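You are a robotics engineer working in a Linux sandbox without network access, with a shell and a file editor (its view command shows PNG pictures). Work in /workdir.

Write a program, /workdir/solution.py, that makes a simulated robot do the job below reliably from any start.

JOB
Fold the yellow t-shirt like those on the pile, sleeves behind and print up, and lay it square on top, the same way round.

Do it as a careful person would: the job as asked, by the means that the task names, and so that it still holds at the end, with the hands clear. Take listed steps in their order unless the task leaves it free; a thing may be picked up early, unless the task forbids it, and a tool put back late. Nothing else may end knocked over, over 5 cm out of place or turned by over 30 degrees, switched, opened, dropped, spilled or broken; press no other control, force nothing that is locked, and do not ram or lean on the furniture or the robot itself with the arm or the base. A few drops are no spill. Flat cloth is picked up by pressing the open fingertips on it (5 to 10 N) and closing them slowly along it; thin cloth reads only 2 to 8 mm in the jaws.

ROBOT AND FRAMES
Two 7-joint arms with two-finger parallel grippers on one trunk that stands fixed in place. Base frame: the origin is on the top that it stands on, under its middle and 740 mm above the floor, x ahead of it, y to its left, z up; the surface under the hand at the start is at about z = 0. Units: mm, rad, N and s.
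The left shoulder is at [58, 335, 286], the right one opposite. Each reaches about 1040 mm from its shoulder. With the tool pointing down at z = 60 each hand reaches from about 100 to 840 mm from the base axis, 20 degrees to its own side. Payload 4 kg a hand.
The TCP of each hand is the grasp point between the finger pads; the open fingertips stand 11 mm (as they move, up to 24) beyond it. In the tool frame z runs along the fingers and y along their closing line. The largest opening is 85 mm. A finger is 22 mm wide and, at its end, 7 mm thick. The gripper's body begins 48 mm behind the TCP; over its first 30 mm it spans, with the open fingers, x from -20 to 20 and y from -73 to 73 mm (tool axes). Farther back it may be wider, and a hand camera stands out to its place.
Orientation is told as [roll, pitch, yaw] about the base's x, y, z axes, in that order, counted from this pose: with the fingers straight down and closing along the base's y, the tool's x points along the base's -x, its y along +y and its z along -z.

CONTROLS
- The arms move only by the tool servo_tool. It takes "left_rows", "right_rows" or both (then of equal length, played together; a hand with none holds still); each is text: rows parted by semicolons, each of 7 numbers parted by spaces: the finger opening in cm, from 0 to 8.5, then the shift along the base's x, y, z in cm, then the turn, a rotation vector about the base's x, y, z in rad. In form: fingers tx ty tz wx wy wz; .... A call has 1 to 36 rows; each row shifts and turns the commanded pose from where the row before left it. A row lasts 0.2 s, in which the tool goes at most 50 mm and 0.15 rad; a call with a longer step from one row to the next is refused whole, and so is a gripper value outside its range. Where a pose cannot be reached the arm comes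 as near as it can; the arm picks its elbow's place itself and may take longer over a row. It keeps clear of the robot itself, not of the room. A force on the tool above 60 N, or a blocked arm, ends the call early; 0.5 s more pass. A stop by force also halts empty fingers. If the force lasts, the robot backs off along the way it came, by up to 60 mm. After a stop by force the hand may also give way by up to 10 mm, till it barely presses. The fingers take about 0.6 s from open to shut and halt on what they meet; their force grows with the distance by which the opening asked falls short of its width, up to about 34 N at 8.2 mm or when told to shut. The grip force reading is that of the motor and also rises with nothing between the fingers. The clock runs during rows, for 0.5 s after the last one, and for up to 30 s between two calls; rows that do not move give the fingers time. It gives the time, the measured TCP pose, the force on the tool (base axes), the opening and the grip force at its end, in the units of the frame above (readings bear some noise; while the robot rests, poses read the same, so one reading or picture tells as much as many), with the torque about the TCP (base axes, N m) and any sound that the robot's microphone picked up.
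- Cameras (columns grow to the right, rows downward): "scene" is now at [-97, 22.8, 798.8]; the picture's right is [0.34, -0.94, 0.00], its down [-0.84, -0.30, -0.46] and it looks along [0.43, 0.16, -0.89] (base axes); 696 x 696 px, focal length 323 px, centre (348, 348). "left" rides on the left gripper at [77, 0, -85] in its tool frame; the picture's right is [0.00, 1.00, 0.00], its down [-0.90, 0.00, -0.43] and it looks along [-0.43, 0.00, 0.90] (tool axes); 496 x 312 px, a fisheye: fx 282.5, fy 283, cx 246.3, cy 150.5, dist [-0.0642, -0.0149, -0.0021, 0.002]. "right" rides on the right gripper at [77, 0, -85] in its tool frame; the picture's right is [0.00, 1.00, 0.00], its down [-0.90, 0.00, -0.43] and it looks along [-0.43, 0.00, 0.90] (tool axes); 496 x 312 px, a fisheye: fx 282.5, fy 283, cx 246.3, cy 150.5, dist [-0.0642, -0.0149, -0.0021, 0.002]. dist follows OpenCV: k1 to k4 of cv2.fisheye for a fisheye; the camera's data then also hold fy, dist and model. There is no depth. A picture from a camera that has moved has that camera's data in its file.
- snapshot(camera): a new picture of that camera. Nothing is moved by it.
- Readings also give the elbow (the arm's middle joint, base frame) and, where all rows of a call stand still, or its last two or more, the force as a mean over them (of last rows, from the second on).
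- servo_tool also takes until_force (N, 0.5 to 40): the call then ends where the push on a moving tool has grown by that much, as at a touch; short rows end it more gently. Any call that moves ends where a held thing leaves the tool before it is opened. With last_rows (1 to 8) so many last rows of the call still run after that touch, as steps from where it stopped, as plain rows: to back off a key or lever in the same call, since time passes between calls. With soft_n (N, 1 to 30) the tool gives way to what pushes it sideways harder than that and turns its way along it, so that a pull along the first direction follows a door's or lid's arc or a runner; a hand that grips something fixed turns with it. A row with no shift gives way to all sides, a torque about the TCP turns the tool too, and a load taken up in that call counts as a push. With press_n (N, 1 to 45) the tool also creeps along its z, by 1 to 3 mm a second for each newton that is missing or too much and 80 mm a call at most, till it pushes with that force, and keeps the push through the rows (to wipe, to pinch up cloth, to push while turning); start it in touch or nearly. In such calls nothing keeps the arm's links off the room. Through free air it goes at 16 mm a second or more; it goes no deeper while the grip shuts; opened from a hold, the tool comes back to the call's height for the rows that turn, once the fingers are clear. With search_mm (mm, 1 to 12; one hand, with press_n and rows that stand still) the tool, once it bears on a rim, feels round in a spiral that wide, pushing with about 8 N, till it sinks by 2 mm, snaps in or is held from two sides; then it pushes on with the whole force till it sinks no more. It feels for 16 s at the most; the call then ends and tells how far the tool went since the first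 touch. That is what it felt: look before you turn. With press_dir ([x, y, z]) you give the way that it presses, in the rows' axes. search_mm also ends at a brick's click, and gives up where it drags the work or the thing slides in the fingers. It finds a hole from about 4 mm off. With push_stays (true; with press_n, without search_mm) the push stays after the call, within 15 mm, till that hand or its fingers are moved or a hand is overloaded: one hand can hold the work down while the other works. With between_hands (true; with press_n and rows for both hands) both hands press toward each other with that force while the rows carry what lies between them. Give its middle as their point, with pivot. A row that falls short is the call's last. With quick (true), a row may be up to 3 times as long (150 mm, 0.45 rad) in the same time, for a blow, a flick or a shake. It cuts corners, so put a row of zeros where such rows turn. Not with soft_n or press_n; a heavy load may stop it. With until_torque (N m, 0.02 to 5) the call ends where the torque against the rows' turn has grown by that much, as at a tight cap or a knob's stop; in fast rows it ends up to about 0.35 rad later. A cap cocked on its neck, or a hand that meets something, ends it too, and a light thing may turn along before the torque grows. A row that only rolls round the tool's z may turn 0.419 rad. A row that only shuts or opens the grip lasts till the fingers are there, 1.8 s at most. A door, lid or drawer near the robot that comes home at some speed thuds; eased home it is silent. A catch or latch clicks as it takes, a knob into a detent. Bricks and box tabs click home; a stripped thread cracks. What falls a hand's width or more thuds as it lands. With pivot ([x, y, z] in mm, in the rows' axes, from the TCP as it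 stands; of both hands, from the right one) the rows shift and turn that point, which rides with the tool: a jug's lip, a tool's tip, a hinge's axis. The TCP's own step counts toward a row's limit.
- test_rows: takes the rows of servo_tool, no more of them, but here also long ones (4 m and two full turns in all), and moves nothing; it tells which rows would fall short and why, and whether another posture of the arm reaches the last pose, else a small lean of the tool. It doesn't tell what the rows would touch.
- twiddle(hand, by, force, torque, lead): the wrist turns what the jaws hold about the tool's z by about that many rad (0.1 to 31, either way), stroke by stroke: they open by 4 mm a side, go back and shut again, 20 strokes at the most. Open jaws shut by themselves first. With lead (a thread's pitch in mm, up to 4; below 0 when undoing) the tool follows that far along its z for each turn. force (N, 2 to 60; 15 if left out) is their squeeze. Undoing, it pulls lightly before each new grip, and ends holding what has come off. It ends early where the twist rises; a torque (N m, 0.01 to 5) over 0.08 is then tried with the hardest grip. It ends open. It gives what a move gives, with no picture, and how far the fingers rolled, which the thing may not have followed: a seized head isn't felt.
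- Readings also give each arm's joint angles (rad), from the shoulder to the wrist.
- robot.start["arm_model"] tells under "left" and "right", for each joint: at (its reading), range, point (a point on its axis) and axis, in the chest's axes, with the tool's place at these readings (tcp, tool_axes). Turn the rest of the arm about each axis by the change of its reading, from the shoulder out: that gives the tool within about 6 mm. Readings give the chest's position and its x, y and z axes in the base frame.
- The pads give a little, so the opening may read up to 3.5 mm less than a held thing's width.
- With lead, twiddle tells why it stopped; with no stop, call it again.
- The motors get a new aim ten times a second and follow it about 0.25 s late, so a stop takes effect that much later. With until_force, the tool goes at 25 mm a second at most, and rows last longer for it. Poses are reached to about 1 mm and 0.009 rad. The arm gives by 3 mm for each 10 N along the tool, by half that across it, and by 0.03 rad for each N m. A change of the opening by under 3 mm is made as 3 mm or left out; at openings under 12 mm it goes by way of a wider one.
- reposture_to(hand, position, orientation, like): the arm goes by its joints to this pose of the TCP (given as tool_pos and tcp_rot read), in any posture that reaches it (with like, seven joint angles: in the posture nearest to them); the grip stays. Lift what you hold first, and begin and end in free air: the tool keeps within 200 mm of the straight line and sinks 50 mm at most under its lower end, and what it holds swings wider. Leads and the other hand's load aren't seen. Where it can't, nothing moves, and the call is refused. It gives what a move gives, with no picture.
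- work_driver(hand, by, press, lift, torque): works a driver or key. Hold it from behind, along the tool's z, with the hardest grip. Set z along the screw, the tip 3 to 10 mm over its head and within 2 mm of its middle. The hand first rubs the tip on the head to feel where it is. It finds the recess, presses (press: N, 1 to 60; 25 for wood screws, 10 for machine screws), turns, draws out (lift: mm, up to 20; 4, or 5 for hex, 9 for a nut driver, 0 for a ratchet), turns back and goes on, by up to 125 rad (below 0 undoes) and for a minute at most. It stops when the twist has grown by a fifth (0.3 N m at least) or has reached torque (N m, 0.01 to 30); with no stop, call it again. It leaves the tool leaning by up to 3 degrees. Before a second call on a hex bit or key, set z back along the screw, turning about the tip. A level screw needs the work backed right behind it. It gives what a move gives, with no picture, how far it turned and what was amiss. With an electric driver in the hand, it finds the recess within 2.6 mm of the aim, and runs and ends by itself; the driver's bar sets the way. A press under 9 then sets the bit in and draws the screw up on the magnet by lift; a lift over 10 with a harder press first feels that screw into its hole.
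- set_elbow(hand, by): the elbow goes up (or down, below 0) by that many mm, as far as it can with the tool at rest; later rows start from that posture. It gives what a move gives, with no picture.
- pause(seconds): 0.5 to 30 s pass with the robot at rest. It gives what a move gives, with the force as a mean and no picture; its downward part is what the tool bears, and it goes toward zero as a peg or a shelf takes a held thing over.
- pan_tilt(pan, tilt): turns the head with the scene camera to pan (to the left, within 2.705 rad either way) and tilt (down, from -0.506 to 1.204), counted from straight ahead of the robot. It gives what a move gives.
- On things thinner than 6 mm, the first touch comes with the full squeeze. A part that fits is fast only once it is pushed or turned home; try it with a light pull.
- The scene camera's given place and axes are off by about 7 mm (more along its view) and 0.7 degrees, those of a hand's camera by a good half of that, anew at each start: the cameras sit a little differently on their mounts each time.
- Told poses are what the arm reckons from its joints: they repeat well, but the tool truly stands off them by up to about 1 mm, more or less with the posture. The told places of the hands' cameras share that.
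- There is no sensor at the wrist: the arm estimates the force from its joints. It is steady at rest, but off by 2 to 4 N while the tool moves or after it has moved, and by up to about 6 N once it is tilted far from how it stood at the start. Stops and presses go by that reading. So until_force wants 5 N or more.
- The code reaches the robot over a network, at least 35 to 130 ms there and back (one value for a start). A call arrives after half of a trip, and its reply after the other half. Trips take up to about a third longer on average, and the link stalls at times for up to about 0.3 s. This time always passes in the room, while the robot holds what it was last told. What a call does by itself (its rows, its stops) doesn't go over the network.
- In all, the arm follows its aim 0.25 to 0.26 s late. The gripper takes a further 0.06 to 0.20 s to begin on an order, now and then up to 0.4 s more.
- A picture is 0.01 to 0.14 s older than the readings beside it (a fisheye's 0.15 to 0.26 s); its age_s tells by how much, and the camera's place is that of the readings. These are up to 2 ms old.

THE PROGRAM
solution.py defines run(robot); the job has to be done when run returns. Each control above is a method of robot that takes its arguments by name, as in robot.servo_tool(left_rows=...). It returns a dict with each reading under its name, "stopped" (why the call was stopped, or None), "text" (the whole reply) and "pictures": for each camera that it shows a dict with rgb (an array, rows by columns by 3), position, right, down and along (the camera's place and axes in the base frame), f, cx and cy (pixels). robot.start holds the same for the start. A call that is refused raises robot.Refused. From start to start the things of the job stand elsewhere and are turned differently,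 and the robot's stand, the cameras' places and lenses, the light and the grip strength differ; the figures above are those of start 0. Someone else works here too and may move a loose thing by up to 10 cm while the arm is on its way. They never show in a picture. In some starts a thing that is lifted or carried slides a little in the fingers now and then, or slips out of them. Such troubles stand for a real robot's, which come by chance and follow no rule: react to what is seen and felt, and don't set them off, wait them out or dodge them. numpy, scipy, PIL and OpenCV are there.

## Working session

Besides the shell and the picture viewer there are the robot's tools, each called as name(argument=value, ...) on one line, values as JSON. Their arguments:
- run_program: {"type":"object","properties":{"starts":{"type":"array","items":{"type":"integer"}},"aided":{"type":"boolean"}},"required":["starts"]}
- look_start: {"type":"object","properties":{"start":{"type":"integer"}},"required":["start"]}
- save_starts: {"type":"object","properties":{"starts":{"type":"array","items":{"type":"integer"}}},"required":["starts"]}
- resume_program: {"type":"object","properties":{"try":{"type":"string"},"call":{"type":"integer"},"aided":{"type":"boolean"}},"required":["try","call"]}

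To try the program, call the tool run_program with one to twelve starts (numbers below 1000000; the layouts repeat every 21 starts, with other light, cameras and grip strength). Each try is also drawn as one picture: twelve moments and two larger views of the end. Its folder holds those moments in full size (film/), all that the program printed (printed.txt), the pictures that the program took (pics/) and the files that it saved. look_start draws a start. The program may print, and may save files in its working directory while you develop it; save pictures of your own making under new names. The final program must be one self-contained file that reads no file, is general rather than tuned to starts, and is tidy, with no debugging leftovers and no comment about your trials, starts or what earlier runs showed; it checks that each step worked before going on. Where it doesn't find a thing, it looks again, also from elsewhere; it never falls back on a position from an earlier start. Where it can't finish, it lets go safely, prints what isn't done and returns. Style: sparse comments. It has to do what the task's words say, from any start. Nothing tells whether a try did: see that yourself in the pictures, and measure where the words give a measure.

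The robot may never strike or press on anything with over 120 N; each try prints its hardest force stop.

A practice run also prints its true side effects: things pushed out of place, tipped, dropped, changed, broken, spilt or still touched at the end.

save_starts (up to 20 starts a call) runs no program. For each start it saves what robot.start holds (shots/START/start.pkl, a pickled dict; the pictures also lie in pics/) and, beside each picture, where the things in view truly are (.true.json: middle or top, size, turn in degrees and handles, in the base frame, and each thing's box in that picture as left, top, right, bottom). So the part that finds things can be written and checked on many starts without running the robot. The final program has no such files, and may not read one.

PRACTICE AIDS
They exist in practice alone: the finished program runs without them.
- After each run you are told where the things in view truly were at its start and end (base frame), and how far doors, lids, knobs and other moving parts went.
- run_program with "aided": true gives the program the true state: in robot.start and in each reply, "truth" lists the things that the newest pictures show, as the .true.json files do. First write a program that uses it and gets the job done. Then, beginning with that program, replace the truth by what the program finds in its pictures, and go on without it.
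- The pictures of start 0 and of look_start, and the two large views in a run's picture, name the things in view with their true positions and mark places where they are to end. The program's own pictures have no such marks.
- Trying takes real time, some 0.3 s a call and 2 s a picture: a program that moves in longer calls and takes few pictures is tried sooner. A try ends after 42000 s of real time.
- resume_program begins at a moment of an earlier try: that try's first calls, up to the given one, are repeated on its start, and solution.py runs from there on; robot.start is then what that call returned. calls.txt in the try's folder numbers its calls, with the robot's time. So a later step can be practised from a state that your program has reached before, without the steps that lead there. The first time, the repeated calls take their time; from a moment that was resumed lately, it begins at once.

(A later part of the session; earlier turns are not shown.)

View /workdir/v/a.png

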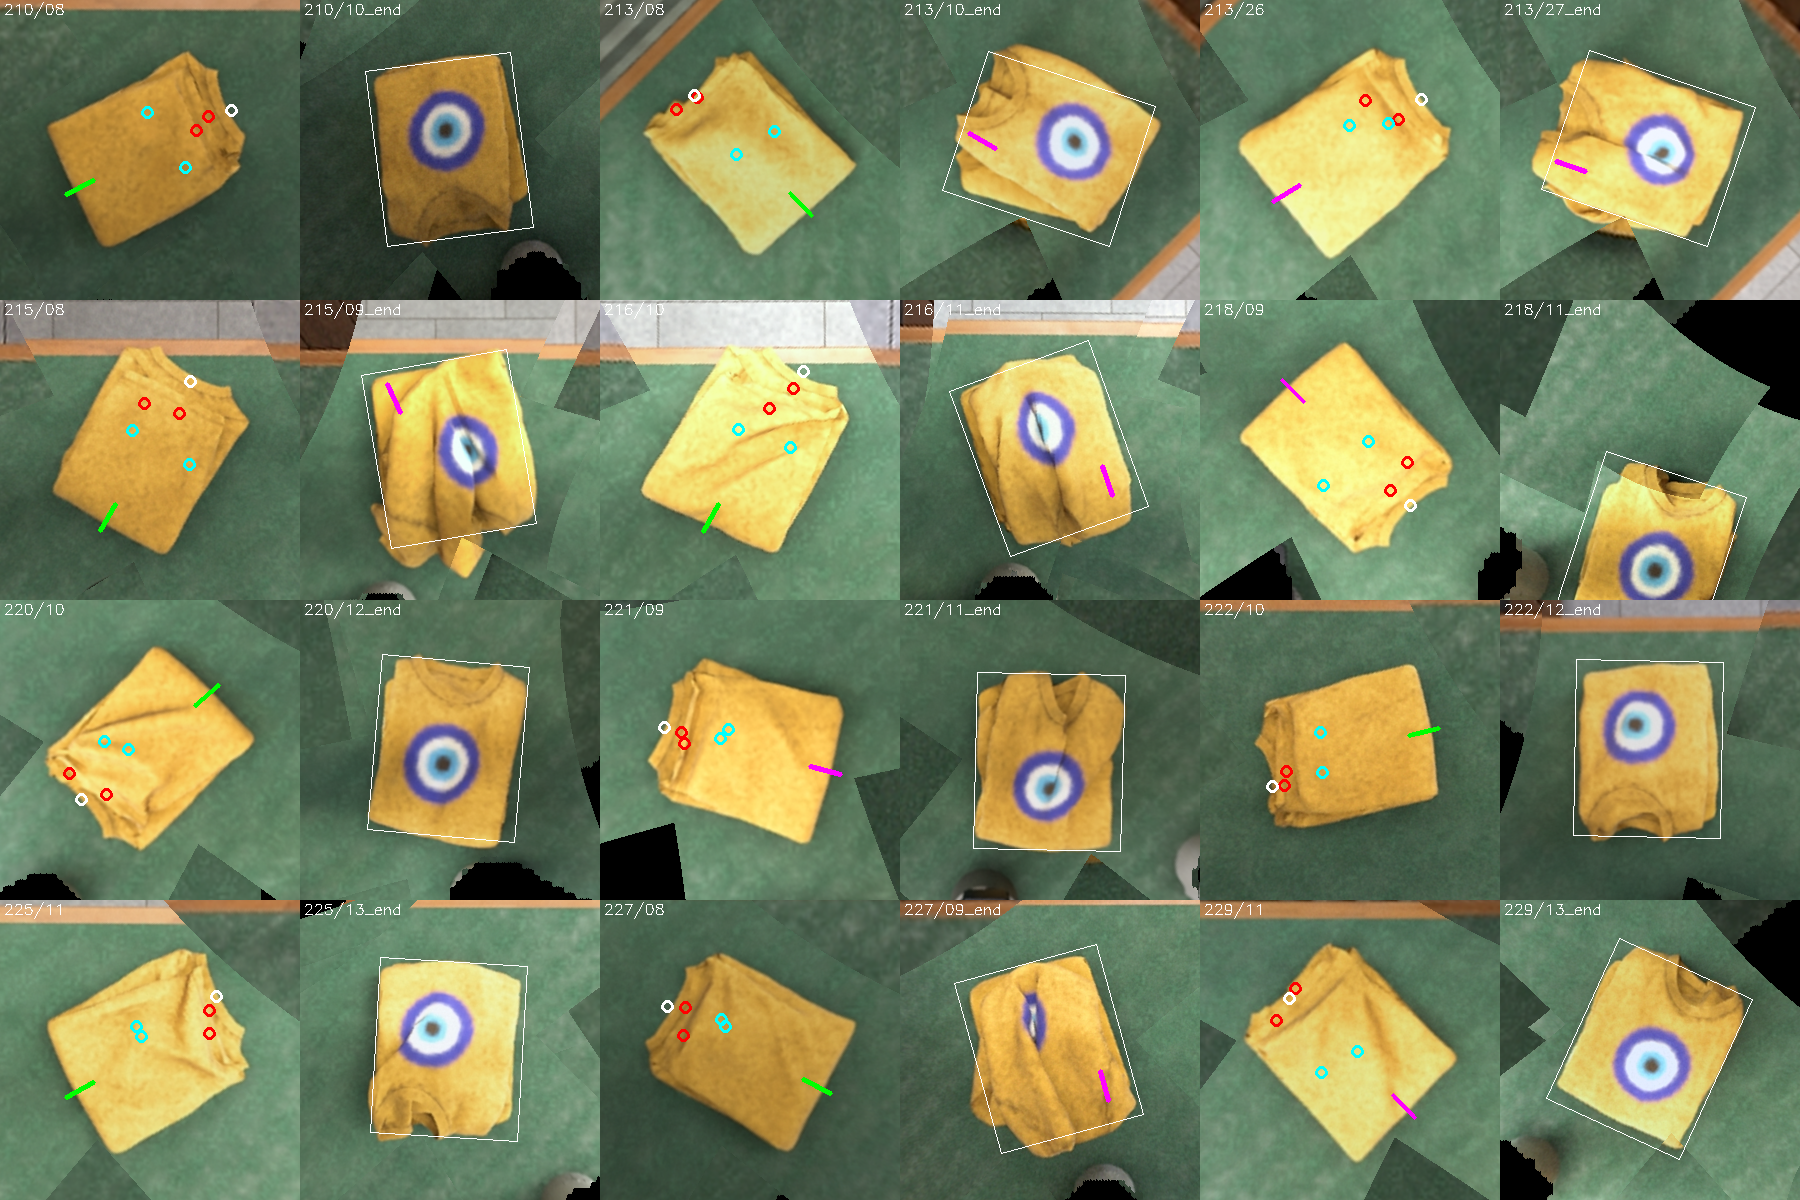

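```bash
cd /workdir && head -1 runs/022*/log.txt; awk '/PILE/{p=1} p' runs/022*/log.txt | cut -c1-200 | head -14; ls runs/022*; python3 - <<'E'
import cv2,numpy as np,glob
fs=[f'runs/023_start206/h_{t}_l.png' for t in('shut','hang','end')]+[f'runs/022_start206/h_{t}.png' for t in('shut_l','shut_r','hang_l')]
ims=[cv2.imread(f) for f in fs]
cv2.imwrite('v/a.png',np.vstack([np.hstack(ims[:3]),np.hstack(ims[3:])]))
E
python3 dev/pinches.py 024 v | cut -c1-140
```

```text
EXP job,f=j206(robot); p,f=half(job,f,.15); by_collar(job,p,f,.28)
PILE [283.3 408.3] 191.0 match 0.43 r 47.2 off [ 4.7 34.2] 5.0
PLAN call 24 cpu 11.9 r [424.9 126.4] -> [212.2 326.1] maxlean 0.52 l [308.3 193.1] -> [186.6 457.9] maxlean 0.40 costs 8.0 [999  74 210 999 528   8   8 122 999 999 999 999 999 999 999 999]
  [25] t=358.0 (1772) 16q l:[322 207  95] y-0.4 q7 0.7 l[ 0.  -0.3] el82 w38.4 F1 r:[434 142  97] y-1.4 q7 -1.4 l[-0.3 -0.1] el16 w38.4 F2 
  [26] t=359.3 (1777) 3 l:[323 205  16] y-0.4 q7 0.8 l[-0.  -0.4] el134 w38.4 F1 r:[434 143  15] y-1.4 q7 -1.4 l[-0.3 -0.2] el13 w38.4 F3 
  [27] t=361.8 (1804) 10p l:[311 195   5] y-0.4 q7 0.8 l[-0.  -0.4] el130 w1.6 F9 r:[426 128   5] y-1.4 q7 -1.4 l[-0.3 -0.2] el15 w2.4 F8 
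  [28] t=363.0 (1820) 3 l:[317 201  14] y-0.4 q7 0.8 l[-0.  -0.4] el137 w48.3 F1 
  [29] t=365.5 (1854) 10p l:[299 186   5] y-0.3 q7 0.8 l[-0.  -0.4] el133 w1.6 F6 
  [30] t=366.7 (1870) 3 l:[316 199  14] y-0.4 q7 0.8 l[-0.  -0.4] el135 w58.4 F1 
  [31] t=369.2 (1905) 10p l:[294 181   5] y-0.3 q7 0.7 l[-0.  -0.4] el132 w3.2 F6 
HANG shut bar 142 z 5 [ 9 -1  3] [ 46 -15   0] [ 34 -61  10] [  5 -87   9] [-20   7  -3]
  [35] t=374.2 (1973) 17 l:[228  56 292] y0.2 q7 -0.0 l[-0.  -0.1] el2 w2.9 F2 r:[350  -4 290] y-1.4 q7 -1.2 l[-0.1  0.1] el21 w2.4 F3 
HANG hang bar 136 z 291 [  0  27 -38] [ 69  24 -45] [  30   84 -276] [  -2   58 -274] [ -33  150 -289]
  [39] t=379.2 (2041) 21 l:[410 498 294] y-2.2 q7 2.4 l[ 0.  -0.1] el34 w2.9 F1 r:[429 369 298] y-2.5 q7 -2.4 l[0.1 0.5] el3 w2.4 F2 
HANG over bar 131 z 296 [  6  14 -31] [ 72  11 -52] [-122  -66 -268] [-116  -42 -272] [-188  -47 -294]
01_shirt.pkl
02_shirt.pkl
03_end.pkl
calls.txt
film.png
h_end_l.png
h_end_r.png
h_hang_l.png
h_hang_r.png
h_shut_l.png
h_shut_r.png
log.txt
printed.txt
solution.py
n 270 weak 38 retries 52 25
tip(+ = pointing inward, outer finger low) rows; along cols
   -2..-0.45  0/  0  0/  0  0/  0
-0.45..-0.25  0/  0  0/  0  0/  0
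-0.25..-0.08  0/  0  0/  0  0/  0
-0.08.. 0.08 22/187  2/ 19  3/ 24
 0.08.. 0.25  3/ 23  3/  7  5/  9
 0.25.. 0.45  0/  0  0/  0  0/  1
 0.45..    2  0/  0  0/  0  0/  0
half_folds 11 28; hem 6 64; side_folds 3 56; stackings 0 12; t1 10 28; t2 8 82; 
225 [143] hem l tip 0.00 al 0.00 z 7>2 F10 w1.5 sh15 @299,-252
225 [183] side_folds r tip 0.00 al 0.00 z 8>2 F8 w1.5 sh14 @505,39
225 [197] half_folds l tip 0.16 al 0.54 z 17>6 F8 w1.5 sh17 @248,226
227 [204] t2 l tip 0.00 al 0.00 z 6>4 F12 w1.4 sh19 @265,-11
227 [234] t2 l tip 0.00 al 0.00 z 8>6 F10 w1.4 sh18 @300,-57
227 [251] hem l tip 0.00 al 0.00 z 7>2 F9 w1.4 sh16 @404,175
227 [299] half_folds l tip 0.18 al 0.41 z 15>6 F2 w0.0 sh20 @226,203
227 [395] t2 r tip 0.00 al 0.00 z 7>3 F8 w1.4 sh16 @432,-269
224 [114] side_folds l tip 0.04 al 0.41 z 11>6 F11 w1.4 sh18 @133,179
224 [128] half_folds r tip 0.17 al 0.47 z 16>6 F11 w0.0 sh17 @228,-208
224 [146] t1 r tip 0.00 al 0.00 z 8>7 F10 w0.0 sh18 @227,39
224 [175] t2 l tip 0.00 al 0.00 z 7>2 F10 w0.0 sh18 @222,-33
224 [198] t1 l tip 0.02 al 0.10 z 50>38 F7 w0.0 sh17 @272,451
224 [222] t1 l tip -0.07 al 0.12 z 51>38 F9 w0.0 sh16 @294,388
224 [288] t1 r tip -0.04 al 0.09 z 49>37 F10 w0.0 sh15 @381,297
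224 [365] t1 l tip 0.00 al 0.00 z 49>37 F9 w0.0 sh18 @454,381
224 [440] t1 r tip -0.03 al 0.09 z 49>37 F12 w0.0 sh14 @357,288
224 [508] t1 l tip 0.00 al 0.00 z 49>36 F12 w0.0 sh17 @439,384
224 [536] t1 l tip 0.00 al 0.00 z 48>36 F10 w0.0 sh17 @489,327
224 [564] t1 l tip 0.00 al 0.00 z 49>34 F1 w0.0 sh19 @546,265
215 [117] half_folds l tip 0.16 al 0.23 z 14>3 F12 w1.5 sh13 @23,-130
215 [117] half_folds r tip 0.21 al 0.54 z 17>8 F8 w0.0 sh15 @93,-20
215 [154] t1 r tip -0.04 al 0.09 z 51>48 F9 w1.5 sh15 @352,310
215 [214] hem l tip -0.01 al 0.36 z 10>5 F9 w1.5 sh16 @260,-360
215 [249] t2 r tip -0.00 al 0.10 z 7>3 F9 w1.5 sh18 @305,-367
215 [265] t2 l tip -0.05 al 0.13 z 8>2 F9 w1.5 sh15 @0,-246
215 [332] t2 r tip -0.03 al 0.22 z 10>4 F12 w1.1 sh17 @267,-346
218 [145] half_folds l tip 0.18 al 0.09 z 13>3 F9 w1.6 sh17 @412,142
216 [153] half_folds r tip 0.18 al 0.56 z 17>7 F10 w0.0 sh13 @111,13
221 [131] half_folds l tip 0.22 al 0.05 z 12>2 F10 w1.6 sh17 @160,118
221 [131] half_folds r tip 0.17 al 0.14 z 13>3 F8 w1.6 sh19 @292,91
210 [91] hem r tip 0.00 al 0.00 z 8>3 F12 w1.6 sh16 @465,4
210 [138] half_folds r tip 0.22 al 0.23 z 14>4 F8 w1.6 sh17 @118,171
220 [92] hem l tip 0.00 al 0.00 z 8>3 F9 w1.7 sh15 @516,-10
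220 [155] half_folds r tip 0.16 al 0.27 z 13>4 F10 w1.7 sh15 @415,-78
229 [122] t2 l tip -0.05 al 0.64 z 13>9 F10 w0.0 sh14 @609,47
229 [166] side_folds r tip 0.00 al 0.14 z 8>2 F10 w1.6 sh17 @335,-240
213 [277] hem r tip -0.02 al 0.32 z 9>3 F12 w1.5 sh14 @570,-44
z0 6..7:6/112 7..7:5/91 7..8:12/141 8..12:5/69 12..52:21/58
z 1..2:7/68 2..3:15/136 3..4:12/123 4..5:5/81 5..52:19/79
F 1..9:18/91 9..10:20/133 10..10:11/73 10..12:20/161 12..14:7/60
shift 12..16:12/56 16..17:5/57 17..17:8/63 17..18:9/62 18..22:7/57
w hist [ 15   0   6  17  74 111  21   7  16   3]
```

View /workdir/v/a.png

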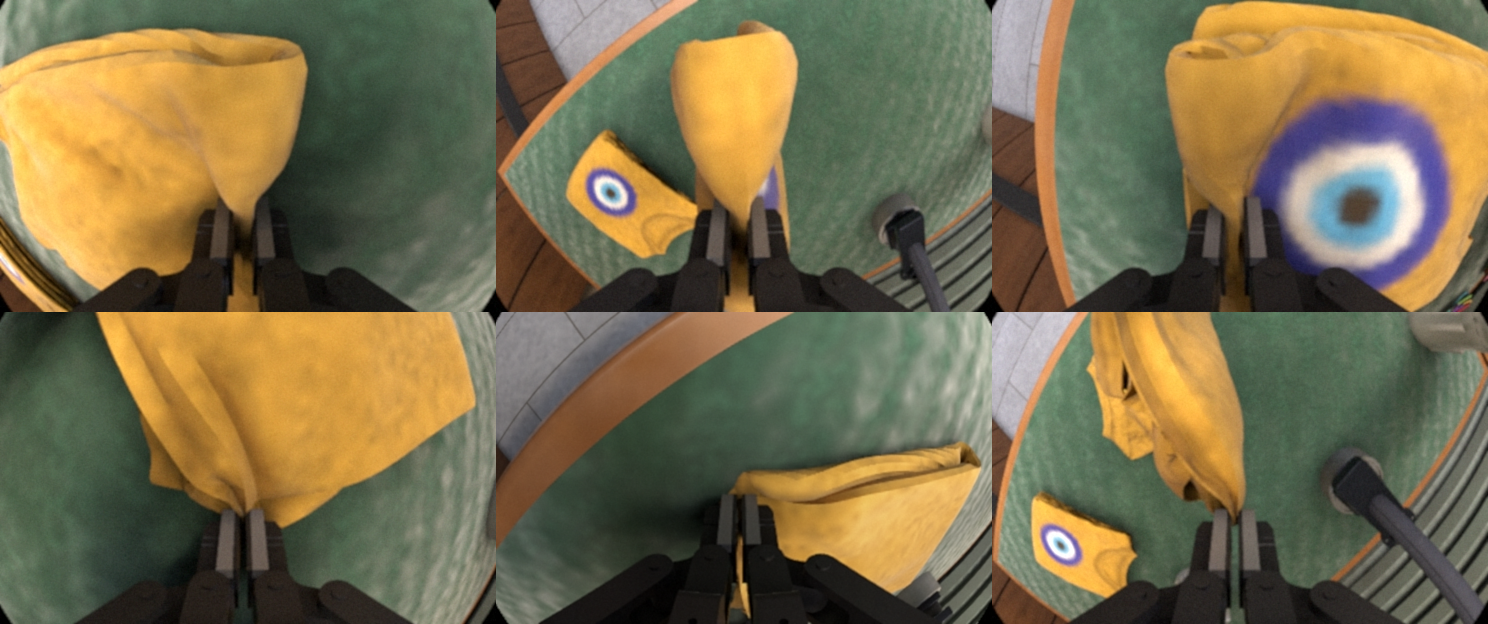

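```bash
cd /workdir && for d in runs/020_start* runs/021_start*; do awk -v n=${d#runs/} '/^HANG/{h[$2]=$0} /== RESULT/{ if(h["shut"]!=""){print n, $3, $5; print "  " h["shut"]; print "  " h["hang"]; print "  " h["over"]; print "  " h["end"]}; delete h}' $d/log.txt; done | sed -e 's/HANG //' -e 's/  */ /g' -e 's/\[ /[/g' | cut -c1-120; python3 dev/show.py -0.85 7 $(for d in runs/020_start* ; do ls $d/*_end.pkl 2>/dev/null; done) runs/021_start{189/19,193/11,199/10,202/11,203/09,205/12,206/09,208/10}_end.pkl
```

```text
020_start169 12_end 0.50
 shut bar 127 z 8 [-1 -167 8] [-3 -169 -4] [-22 -96 20] [11 -73 7] [-5 -183 -6]
 hang bar 129 z 286 [44 -11 -197] [-37 -17 -192] [-23 -16 -130] [16 -4 -108] [1 19 -216]
 over bar 128 z 290 [45 -10 -198] [-36 -14 -192] [-23 -15 -130] [16 -5 -111] [-2 16 -216]
 end bar 129 z 56 [50 176 -11] [-46 164 -11] [-23 121 -8] [13 110 9] [4 206 -14]
020_start170 11_end 0.52
 shut bar 130 z 7 [17 -188 -5] [-49 -211 -5] [66 -74 11] [26 -85 12] [8 -163 -6]
 hang bar 129 z 273 [31 -5 -212] [-71 -5 -216] [63 -5 -103] [18 -4 -110] [2 21 -187]
 over bar 131 z 275 [31 -8 -215] [-76 -15 -216] [62 -2 -106] [19 -5 -112] [1 23 -187]
 end bar 130 z 54 [38 200 -5] [-83 194 -3] [61 103 -2] [18 109 0] [-4 183 3]
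020_start171 11_end 0.30
 shut bar 123 z 8 [4 -180 -4] [-12 -182 -5] [10 -81 22] [-3 -101 0] [11 -174 -6]
 hang bar 121 z 283 [32 -19 -201] [-41 -6 -199] [11 -17 -109] [0 15 -133] [7 28 -203]
 over bar 122 z 289 [34 -19 -202] [-43 -11 -202] [11 -17 -111] [6 17 -134] [15 29 -202]
 end bar 123 z 56 [38 148 3] [-60 167 7] [8 107 -7] [-5 128 20] [9 184 -12]
020_start173 11_end 1.27
 shut bar 122 z 9 [-29 147 14] [-4 165 4] [-76 90 12] [26 84 3] [3 179 -7]
 hang bar 127 z 284 [-41 16 -165] [52 13 -200] [-48 -2 -154] [50 -2 -121] [-4 -35 -202]
 over bar 122 z 289 [-31 12 -176] [79 8 -200] [-13 5 -175] [59 -12 -120] [-9 -35 -198]
 end bar 125 z 55 [-23 -159 -12] [112 -150 -12] [1 -166 -12] [62 -112 3] [2 -198 -12]
020_start175 11_end 2.39
 shut bar 127 z 7 [13 -193 -5] [-24 -201 -5] [27 -102 12] [-10 -76 3] [13 -171 -5]
 hang bar 133 z 279 [101 -12 -222] [-63 -31 -209] [0 -21 -149] [-20 -6 -171] [23 9 -195]
 over bar 129 z 284 [108 -11 -226] [-76 -27 -209] [-9 -17 -154] [-5 1 -187] [12 23 -197]
 end bar 130 z 56 [113 188 -44] [-92 168 -5] [-18 133 -8] [-13 175 -10] [1 183 -4]
020_start177 11_end 2.20
 shut bar 136 z 9 [25 -138 -4] [-37 -197 2] [9 -108 -1] [-9 -65 7] [-28 -166 -7]
 hang bar 139 z 270 [44 0 -178] [-69 -20 -217] [5 -10 -140] [-22 6 -101] [-33 17 -194]
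 over bar 137 z 275 [42 2 -182] [-84 -20 -215] [-1 -15 -148] [-29 3 -116] [-39 15 -194]
 end bar 135 z 55 [50 178 -1] [-104 176 -5] [-8 140 6] [-27 108 0] [-44 182 -7]
020_start177 20_end 0.44
 shut bar 112 z 8 [-2 -175 -4] [2 -182 0] [13 -74 23] [26 -76 4] [-11 -169 -6]
 hang bar 115 z 278 [37 -16 -193] [-6 -13 -190] [27 -16 -90] [28 8 -100] [-8 15 -195]
 over bar 113 z 284 [30 -27 -194] [-19 -15 -197] [21 -23 -96] [24 1 -108] [-19 16 -200]
 end bar 113 z 57 [20 151 -11] [-32 167 -11] [21 91 -8] [19 106 6] [-27 181 -11]
020_start180 12_end 0.61
 shut bar 132 z 7 [-5 177 -3] [9 184 -6] [35 93 3] [-53 79 9] [7 176 -6]
 hang bar 135 z 283 [-29 9 -198] [47 11 -201] [42 -7 -118] [-53 9 -116] [8 -23 -203]
 over bar 133 z 288 [-33 8 -201] [58 13 -205] [50 -6 -123] [-52 8 -122] [10 -27 -203]
 end bar 133 z 54 [-35 -162 -9] [66 -181 -5] [47 -134 2] [-55 -113 10] [7 -192 -11]
020_start184 11_end 1.33
 shut bar 137 z 7 [8 -185 -1] [-17 -197 -5] [53 -85 9] [-33 -75 7] [-17 -165 -5]
 hang bar 139 z 280 [29 -25 -203] [-38 -21 -215] [48 -17 -118] [-37 -4 -105] [-17 7 -191]
 over bar 138 z 285 [38 -9 -206] [-37 -12 -219] [46 -13 -124] [-36 7 -111] [-15 19 -192]
 end bar 138 z 58 [40 171 1] [-50 194 -5] [39 104 -1] [-47 97 0] [-27 179 -5]
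020_start184 21_end 1.42
 shut bar 128 z 8 [-5 -164 -4] [-6 -177 -4] [59 -98 5] [-19 -126 4] [-18 -188 -6]
 hang bar 130 z 286 [17 -25 -188] [-47 -19 -202] [58 -5 -136] [-18 6 -157] [-12 23 -217]
 over bar 127 z 291 [48 -22 -196] [-53 -18 -205] [53 -10 -145] [-8 8 -168] [-18 30 -216]
 end bar 128 z 58 [49 157 -5] [-65 154 -1] [43 131 -1] [-9 152 12] [-21 196 -15]
020_start188 11_end 2.12
 shut bar 133 z 8 [30 -187 2] [-15 -168 -5] [25 -117 11] [54 -107 8] [1 -176 -6]
 hang bar 132 z 288 [102 -20 -198] [-19 7 -186] [27 -9 -146] [75 1 -144] [7 24 -205]
 over bar 133 z 293 [106 -18 -198] [-33 -5 -195] [22 -11 -158] [73 5 -148] [5 23 -206]
 end bar 133 z 58 [111 162 -28] [-48 165 -12] [21 137 -10] [77 132 6] [1 192 -15]
021_start189 19_end 0.30
 shut bar 128 z 7 [-11 185 -5] [20 184 -5] [45 99 13] [49 84 9] [4 178 -5]
 hang bar 129 z 287 [-45 6 -209] [57 23 -193] [45 11 -127] [54 1 -115] [9 -16 -201]
 over bar 127 z 292 [-45 7 -209] [59 25 -191] [43 11 -129] [51 -3 -127] [5 -22 -200]
 end bar 128 z 55 [-47 -170 -10] [68 -161 -5] [52 -118 2] [62 -130 11] [17 -189 -11]
021_start193 11_end 9.72
 shut bar 122 z 7 [-13 -178 -2] [-24 -164 6] [59 -88 6] [9 -78 5] [-9 -171 -5]
 hang bar 117 z 284 [21 -1 -202] [-54 -9 -194] [77 0 -121] [23 7 -116] [21 27 -205]
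 over bar 124 z 289 [23 -6 -204] [-57 0 -195] [69 -1 -136] [11 2 -120] [8 32 -204]
 end bar 128 z 58 [20 163 -9] [-77 167 -10] [59 106 3] [6 110 -2] [13 192 -14]
021_start197 10_end 5.20
 shut bar 120 z 8 [-2 -178 -3] [-37 -172 -4] [3 -80 28] [35 -74 12] [1 -177 -6]
 hang bar 121 z 291 [49 -15 -200] [-30 -13 -197] [18 -31 -100] [36 -6 -102] [-2 19 -202]
 over bar 119 z 298 [48 -6 -203] [-47 -7 -209] [9 -27 -116] [32 -5 -113] [23 41 -197]
 end bar 120 z 56 [51 175 -53] [-68 160 -47] [-3 86 -51] [23 103 -42] [5 187 -54]
021_start199 10_end 0.66
 shut bar 98 z 9 [9 -171 -5] [-42 -175 -4] [57 -88 11] [7 -109 5] [-14 -176 -7]
 hang bar 94 z 291 [4 -23 -187] [-52 -25 -199] [59 -13 -120] [2 -1 -141] [-18 4 -203]
 over bar 96 z 296 [9 -17 -190] [-54 -11 -204] [55 -13 -128] [-5 6 -147] [-26 17 -205]
 end bar 97 z 57 [-4 139 -11] [-63 140 -7] [38 78 -5] [-14 131 -4] [-46 188 -14]
021_start202 11_end 1.13
 shut bar 118 z 8 [16 -177 -3] [-7 -183 1] [2 -71 15] [22 -119 4] [-10 -178 -6]
 hang bar 123 z 280 [17 -16 -192] [-35 -17 -198] [1 -14 -94] [19 -3 -148] [-11 11 -204]
 over bar 119 z 284 [25 -7 -193] [-41 -20 -205] [1 -13 -97] [18 0 -151] [-10 19 -205]
 end bar 119 z 56 [36 156 -7] [-47 167 -10] [1 92 -1] [25 137 8] [-8 189 -13]
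021_start203 09_end 1.10
 shut bar 133 z 7 [-8 176 1] [25 166 -3] [-6 124 8] [2 95 -2] [-13 176 -5]
 hang bar 135 z 285 [-13 19 -191] [27 14 -190] [0 15 -149] [9 -11 -124] [-9 -17 -206]
 over bar 134 z 289 [-17 9 -195] [41 1 -193] [6 11 -154] [15 -14 -127] [-8 -29 -205]
 end bar 134 z 56 [-31 -170 5] [45 -169 1] [11 -142 0] [11 -123 12] [-7 -188 -12]
021_start205 12_end 0.96
 shut bar 132 z 7 [1 -193 -5] [-19 -181 -5] [41 -68 5] [3 -65 12] [18 -165 -5]
 hang bar 140 z 273 [8 -29 -201] [-39 -10 -199] [44 -12 -112] [4 -11 -96] [10 13 -195]
 over bar 137 z 278 [10 -20 -206] [-46 -5 -200] [42 -9 -119] [3 -8 -101] [7 17 -196]
 end bar 137 z 58 [15 158 -12] [-43 163 -9] [51 102 -6] [7 94 -5] [5 175 -15]
021_start206 09_end 0.76
 shut bar 131 z 7 [-15 171 0] [29 160 0] [28 97 8] [-5 75 8] [-20 175 -5]
 hang bar 132 z 294 [-41 18 -200] [31 30 -181] [23 -4 -130] [-9 5 -106] [-19 -8 -201]
 over bar 131 z 299 [-47 19 -201] [44 27 -185] [21 -9 -138] [-10 4 -112] [-18 -14 -202]
 end bar 131 z 55 [-57 -175 -9] [50 -147 5] [17 -133 17] [-13 -113 2] [-25 -181 -12]
021_start208 10_end 0.99
 shut bar 109 z 8 [8 -171 -4] [-65 -152 5] [-4 -107 22] [36 -93 10] [0 -175 -6]
 hang bar 115 z 285 [12 -19 -196] [-59 -11 -188] [-9 -20 -146] [27 -2 -138] [-11 19 -205]
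 over bar 112 z 291 [26 -18 -203] [-68 -15 -198] [-13 -21 -155] [23 -1 -148] [-7 18 -206]
 end bar 113 z 57 [20 161 -3] [-82 144 -9] [-27 131 -7] [12 143 3] [-34 196 -10]
```

View /workdir/v/a.png

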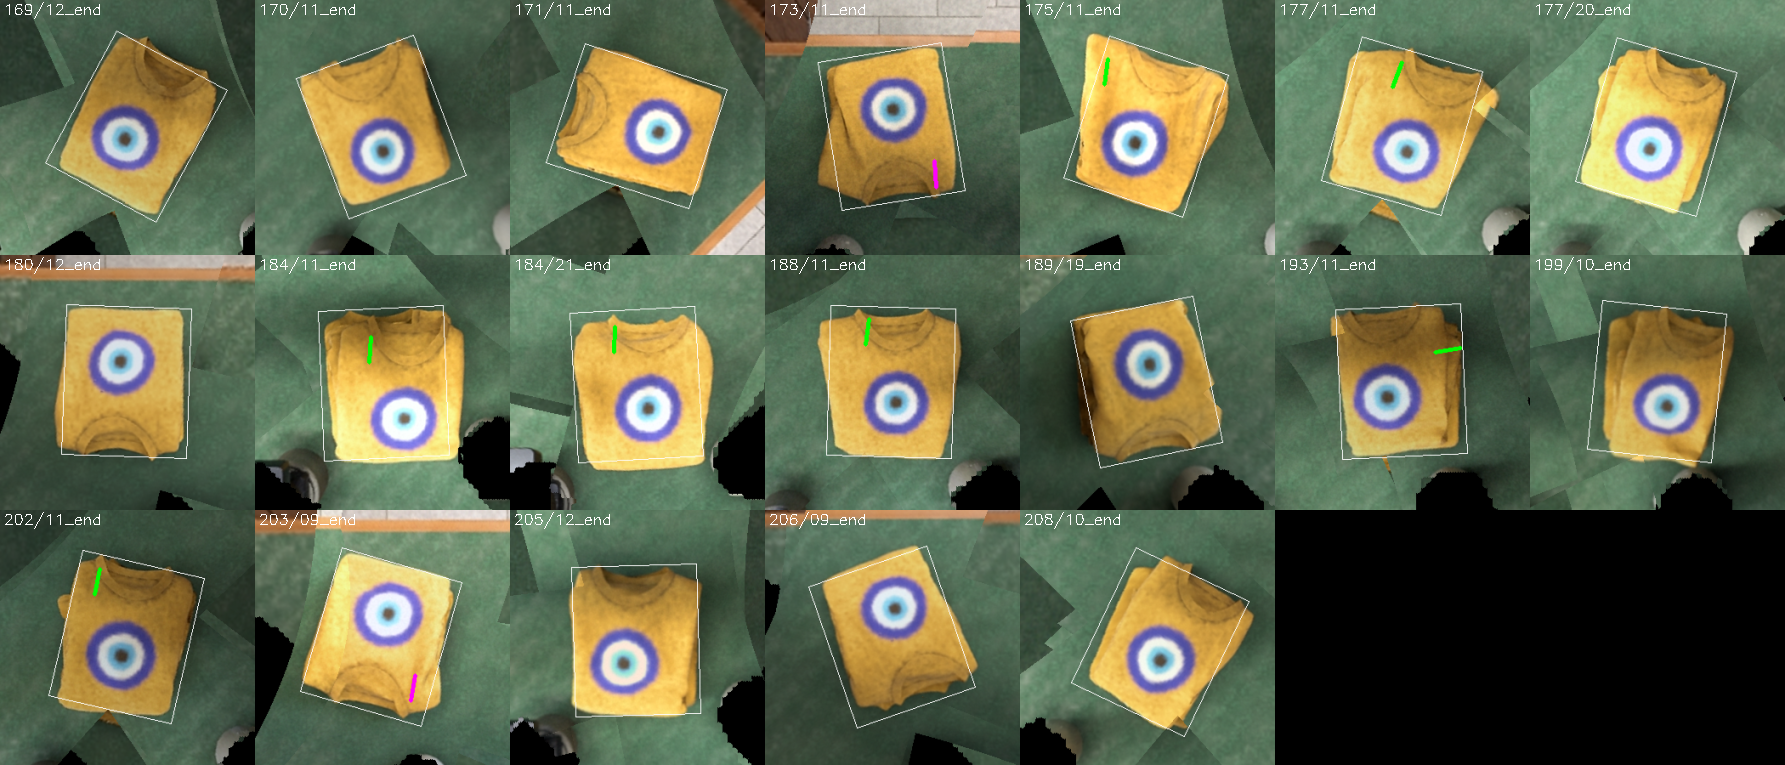

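```bash
cd /workdir
python3 dev/show.py 0.48 7 runs/024_start227/{10..15}_shirt.pkl runs/024_start227/{19..26}_shirt.pkl runs/024_start213/{11..23}_shirt.pkl runs/024_start216/12_shirt.pkl runs/024_start215/{10..21}_shirt.pkl
```

```text
(no output)
```

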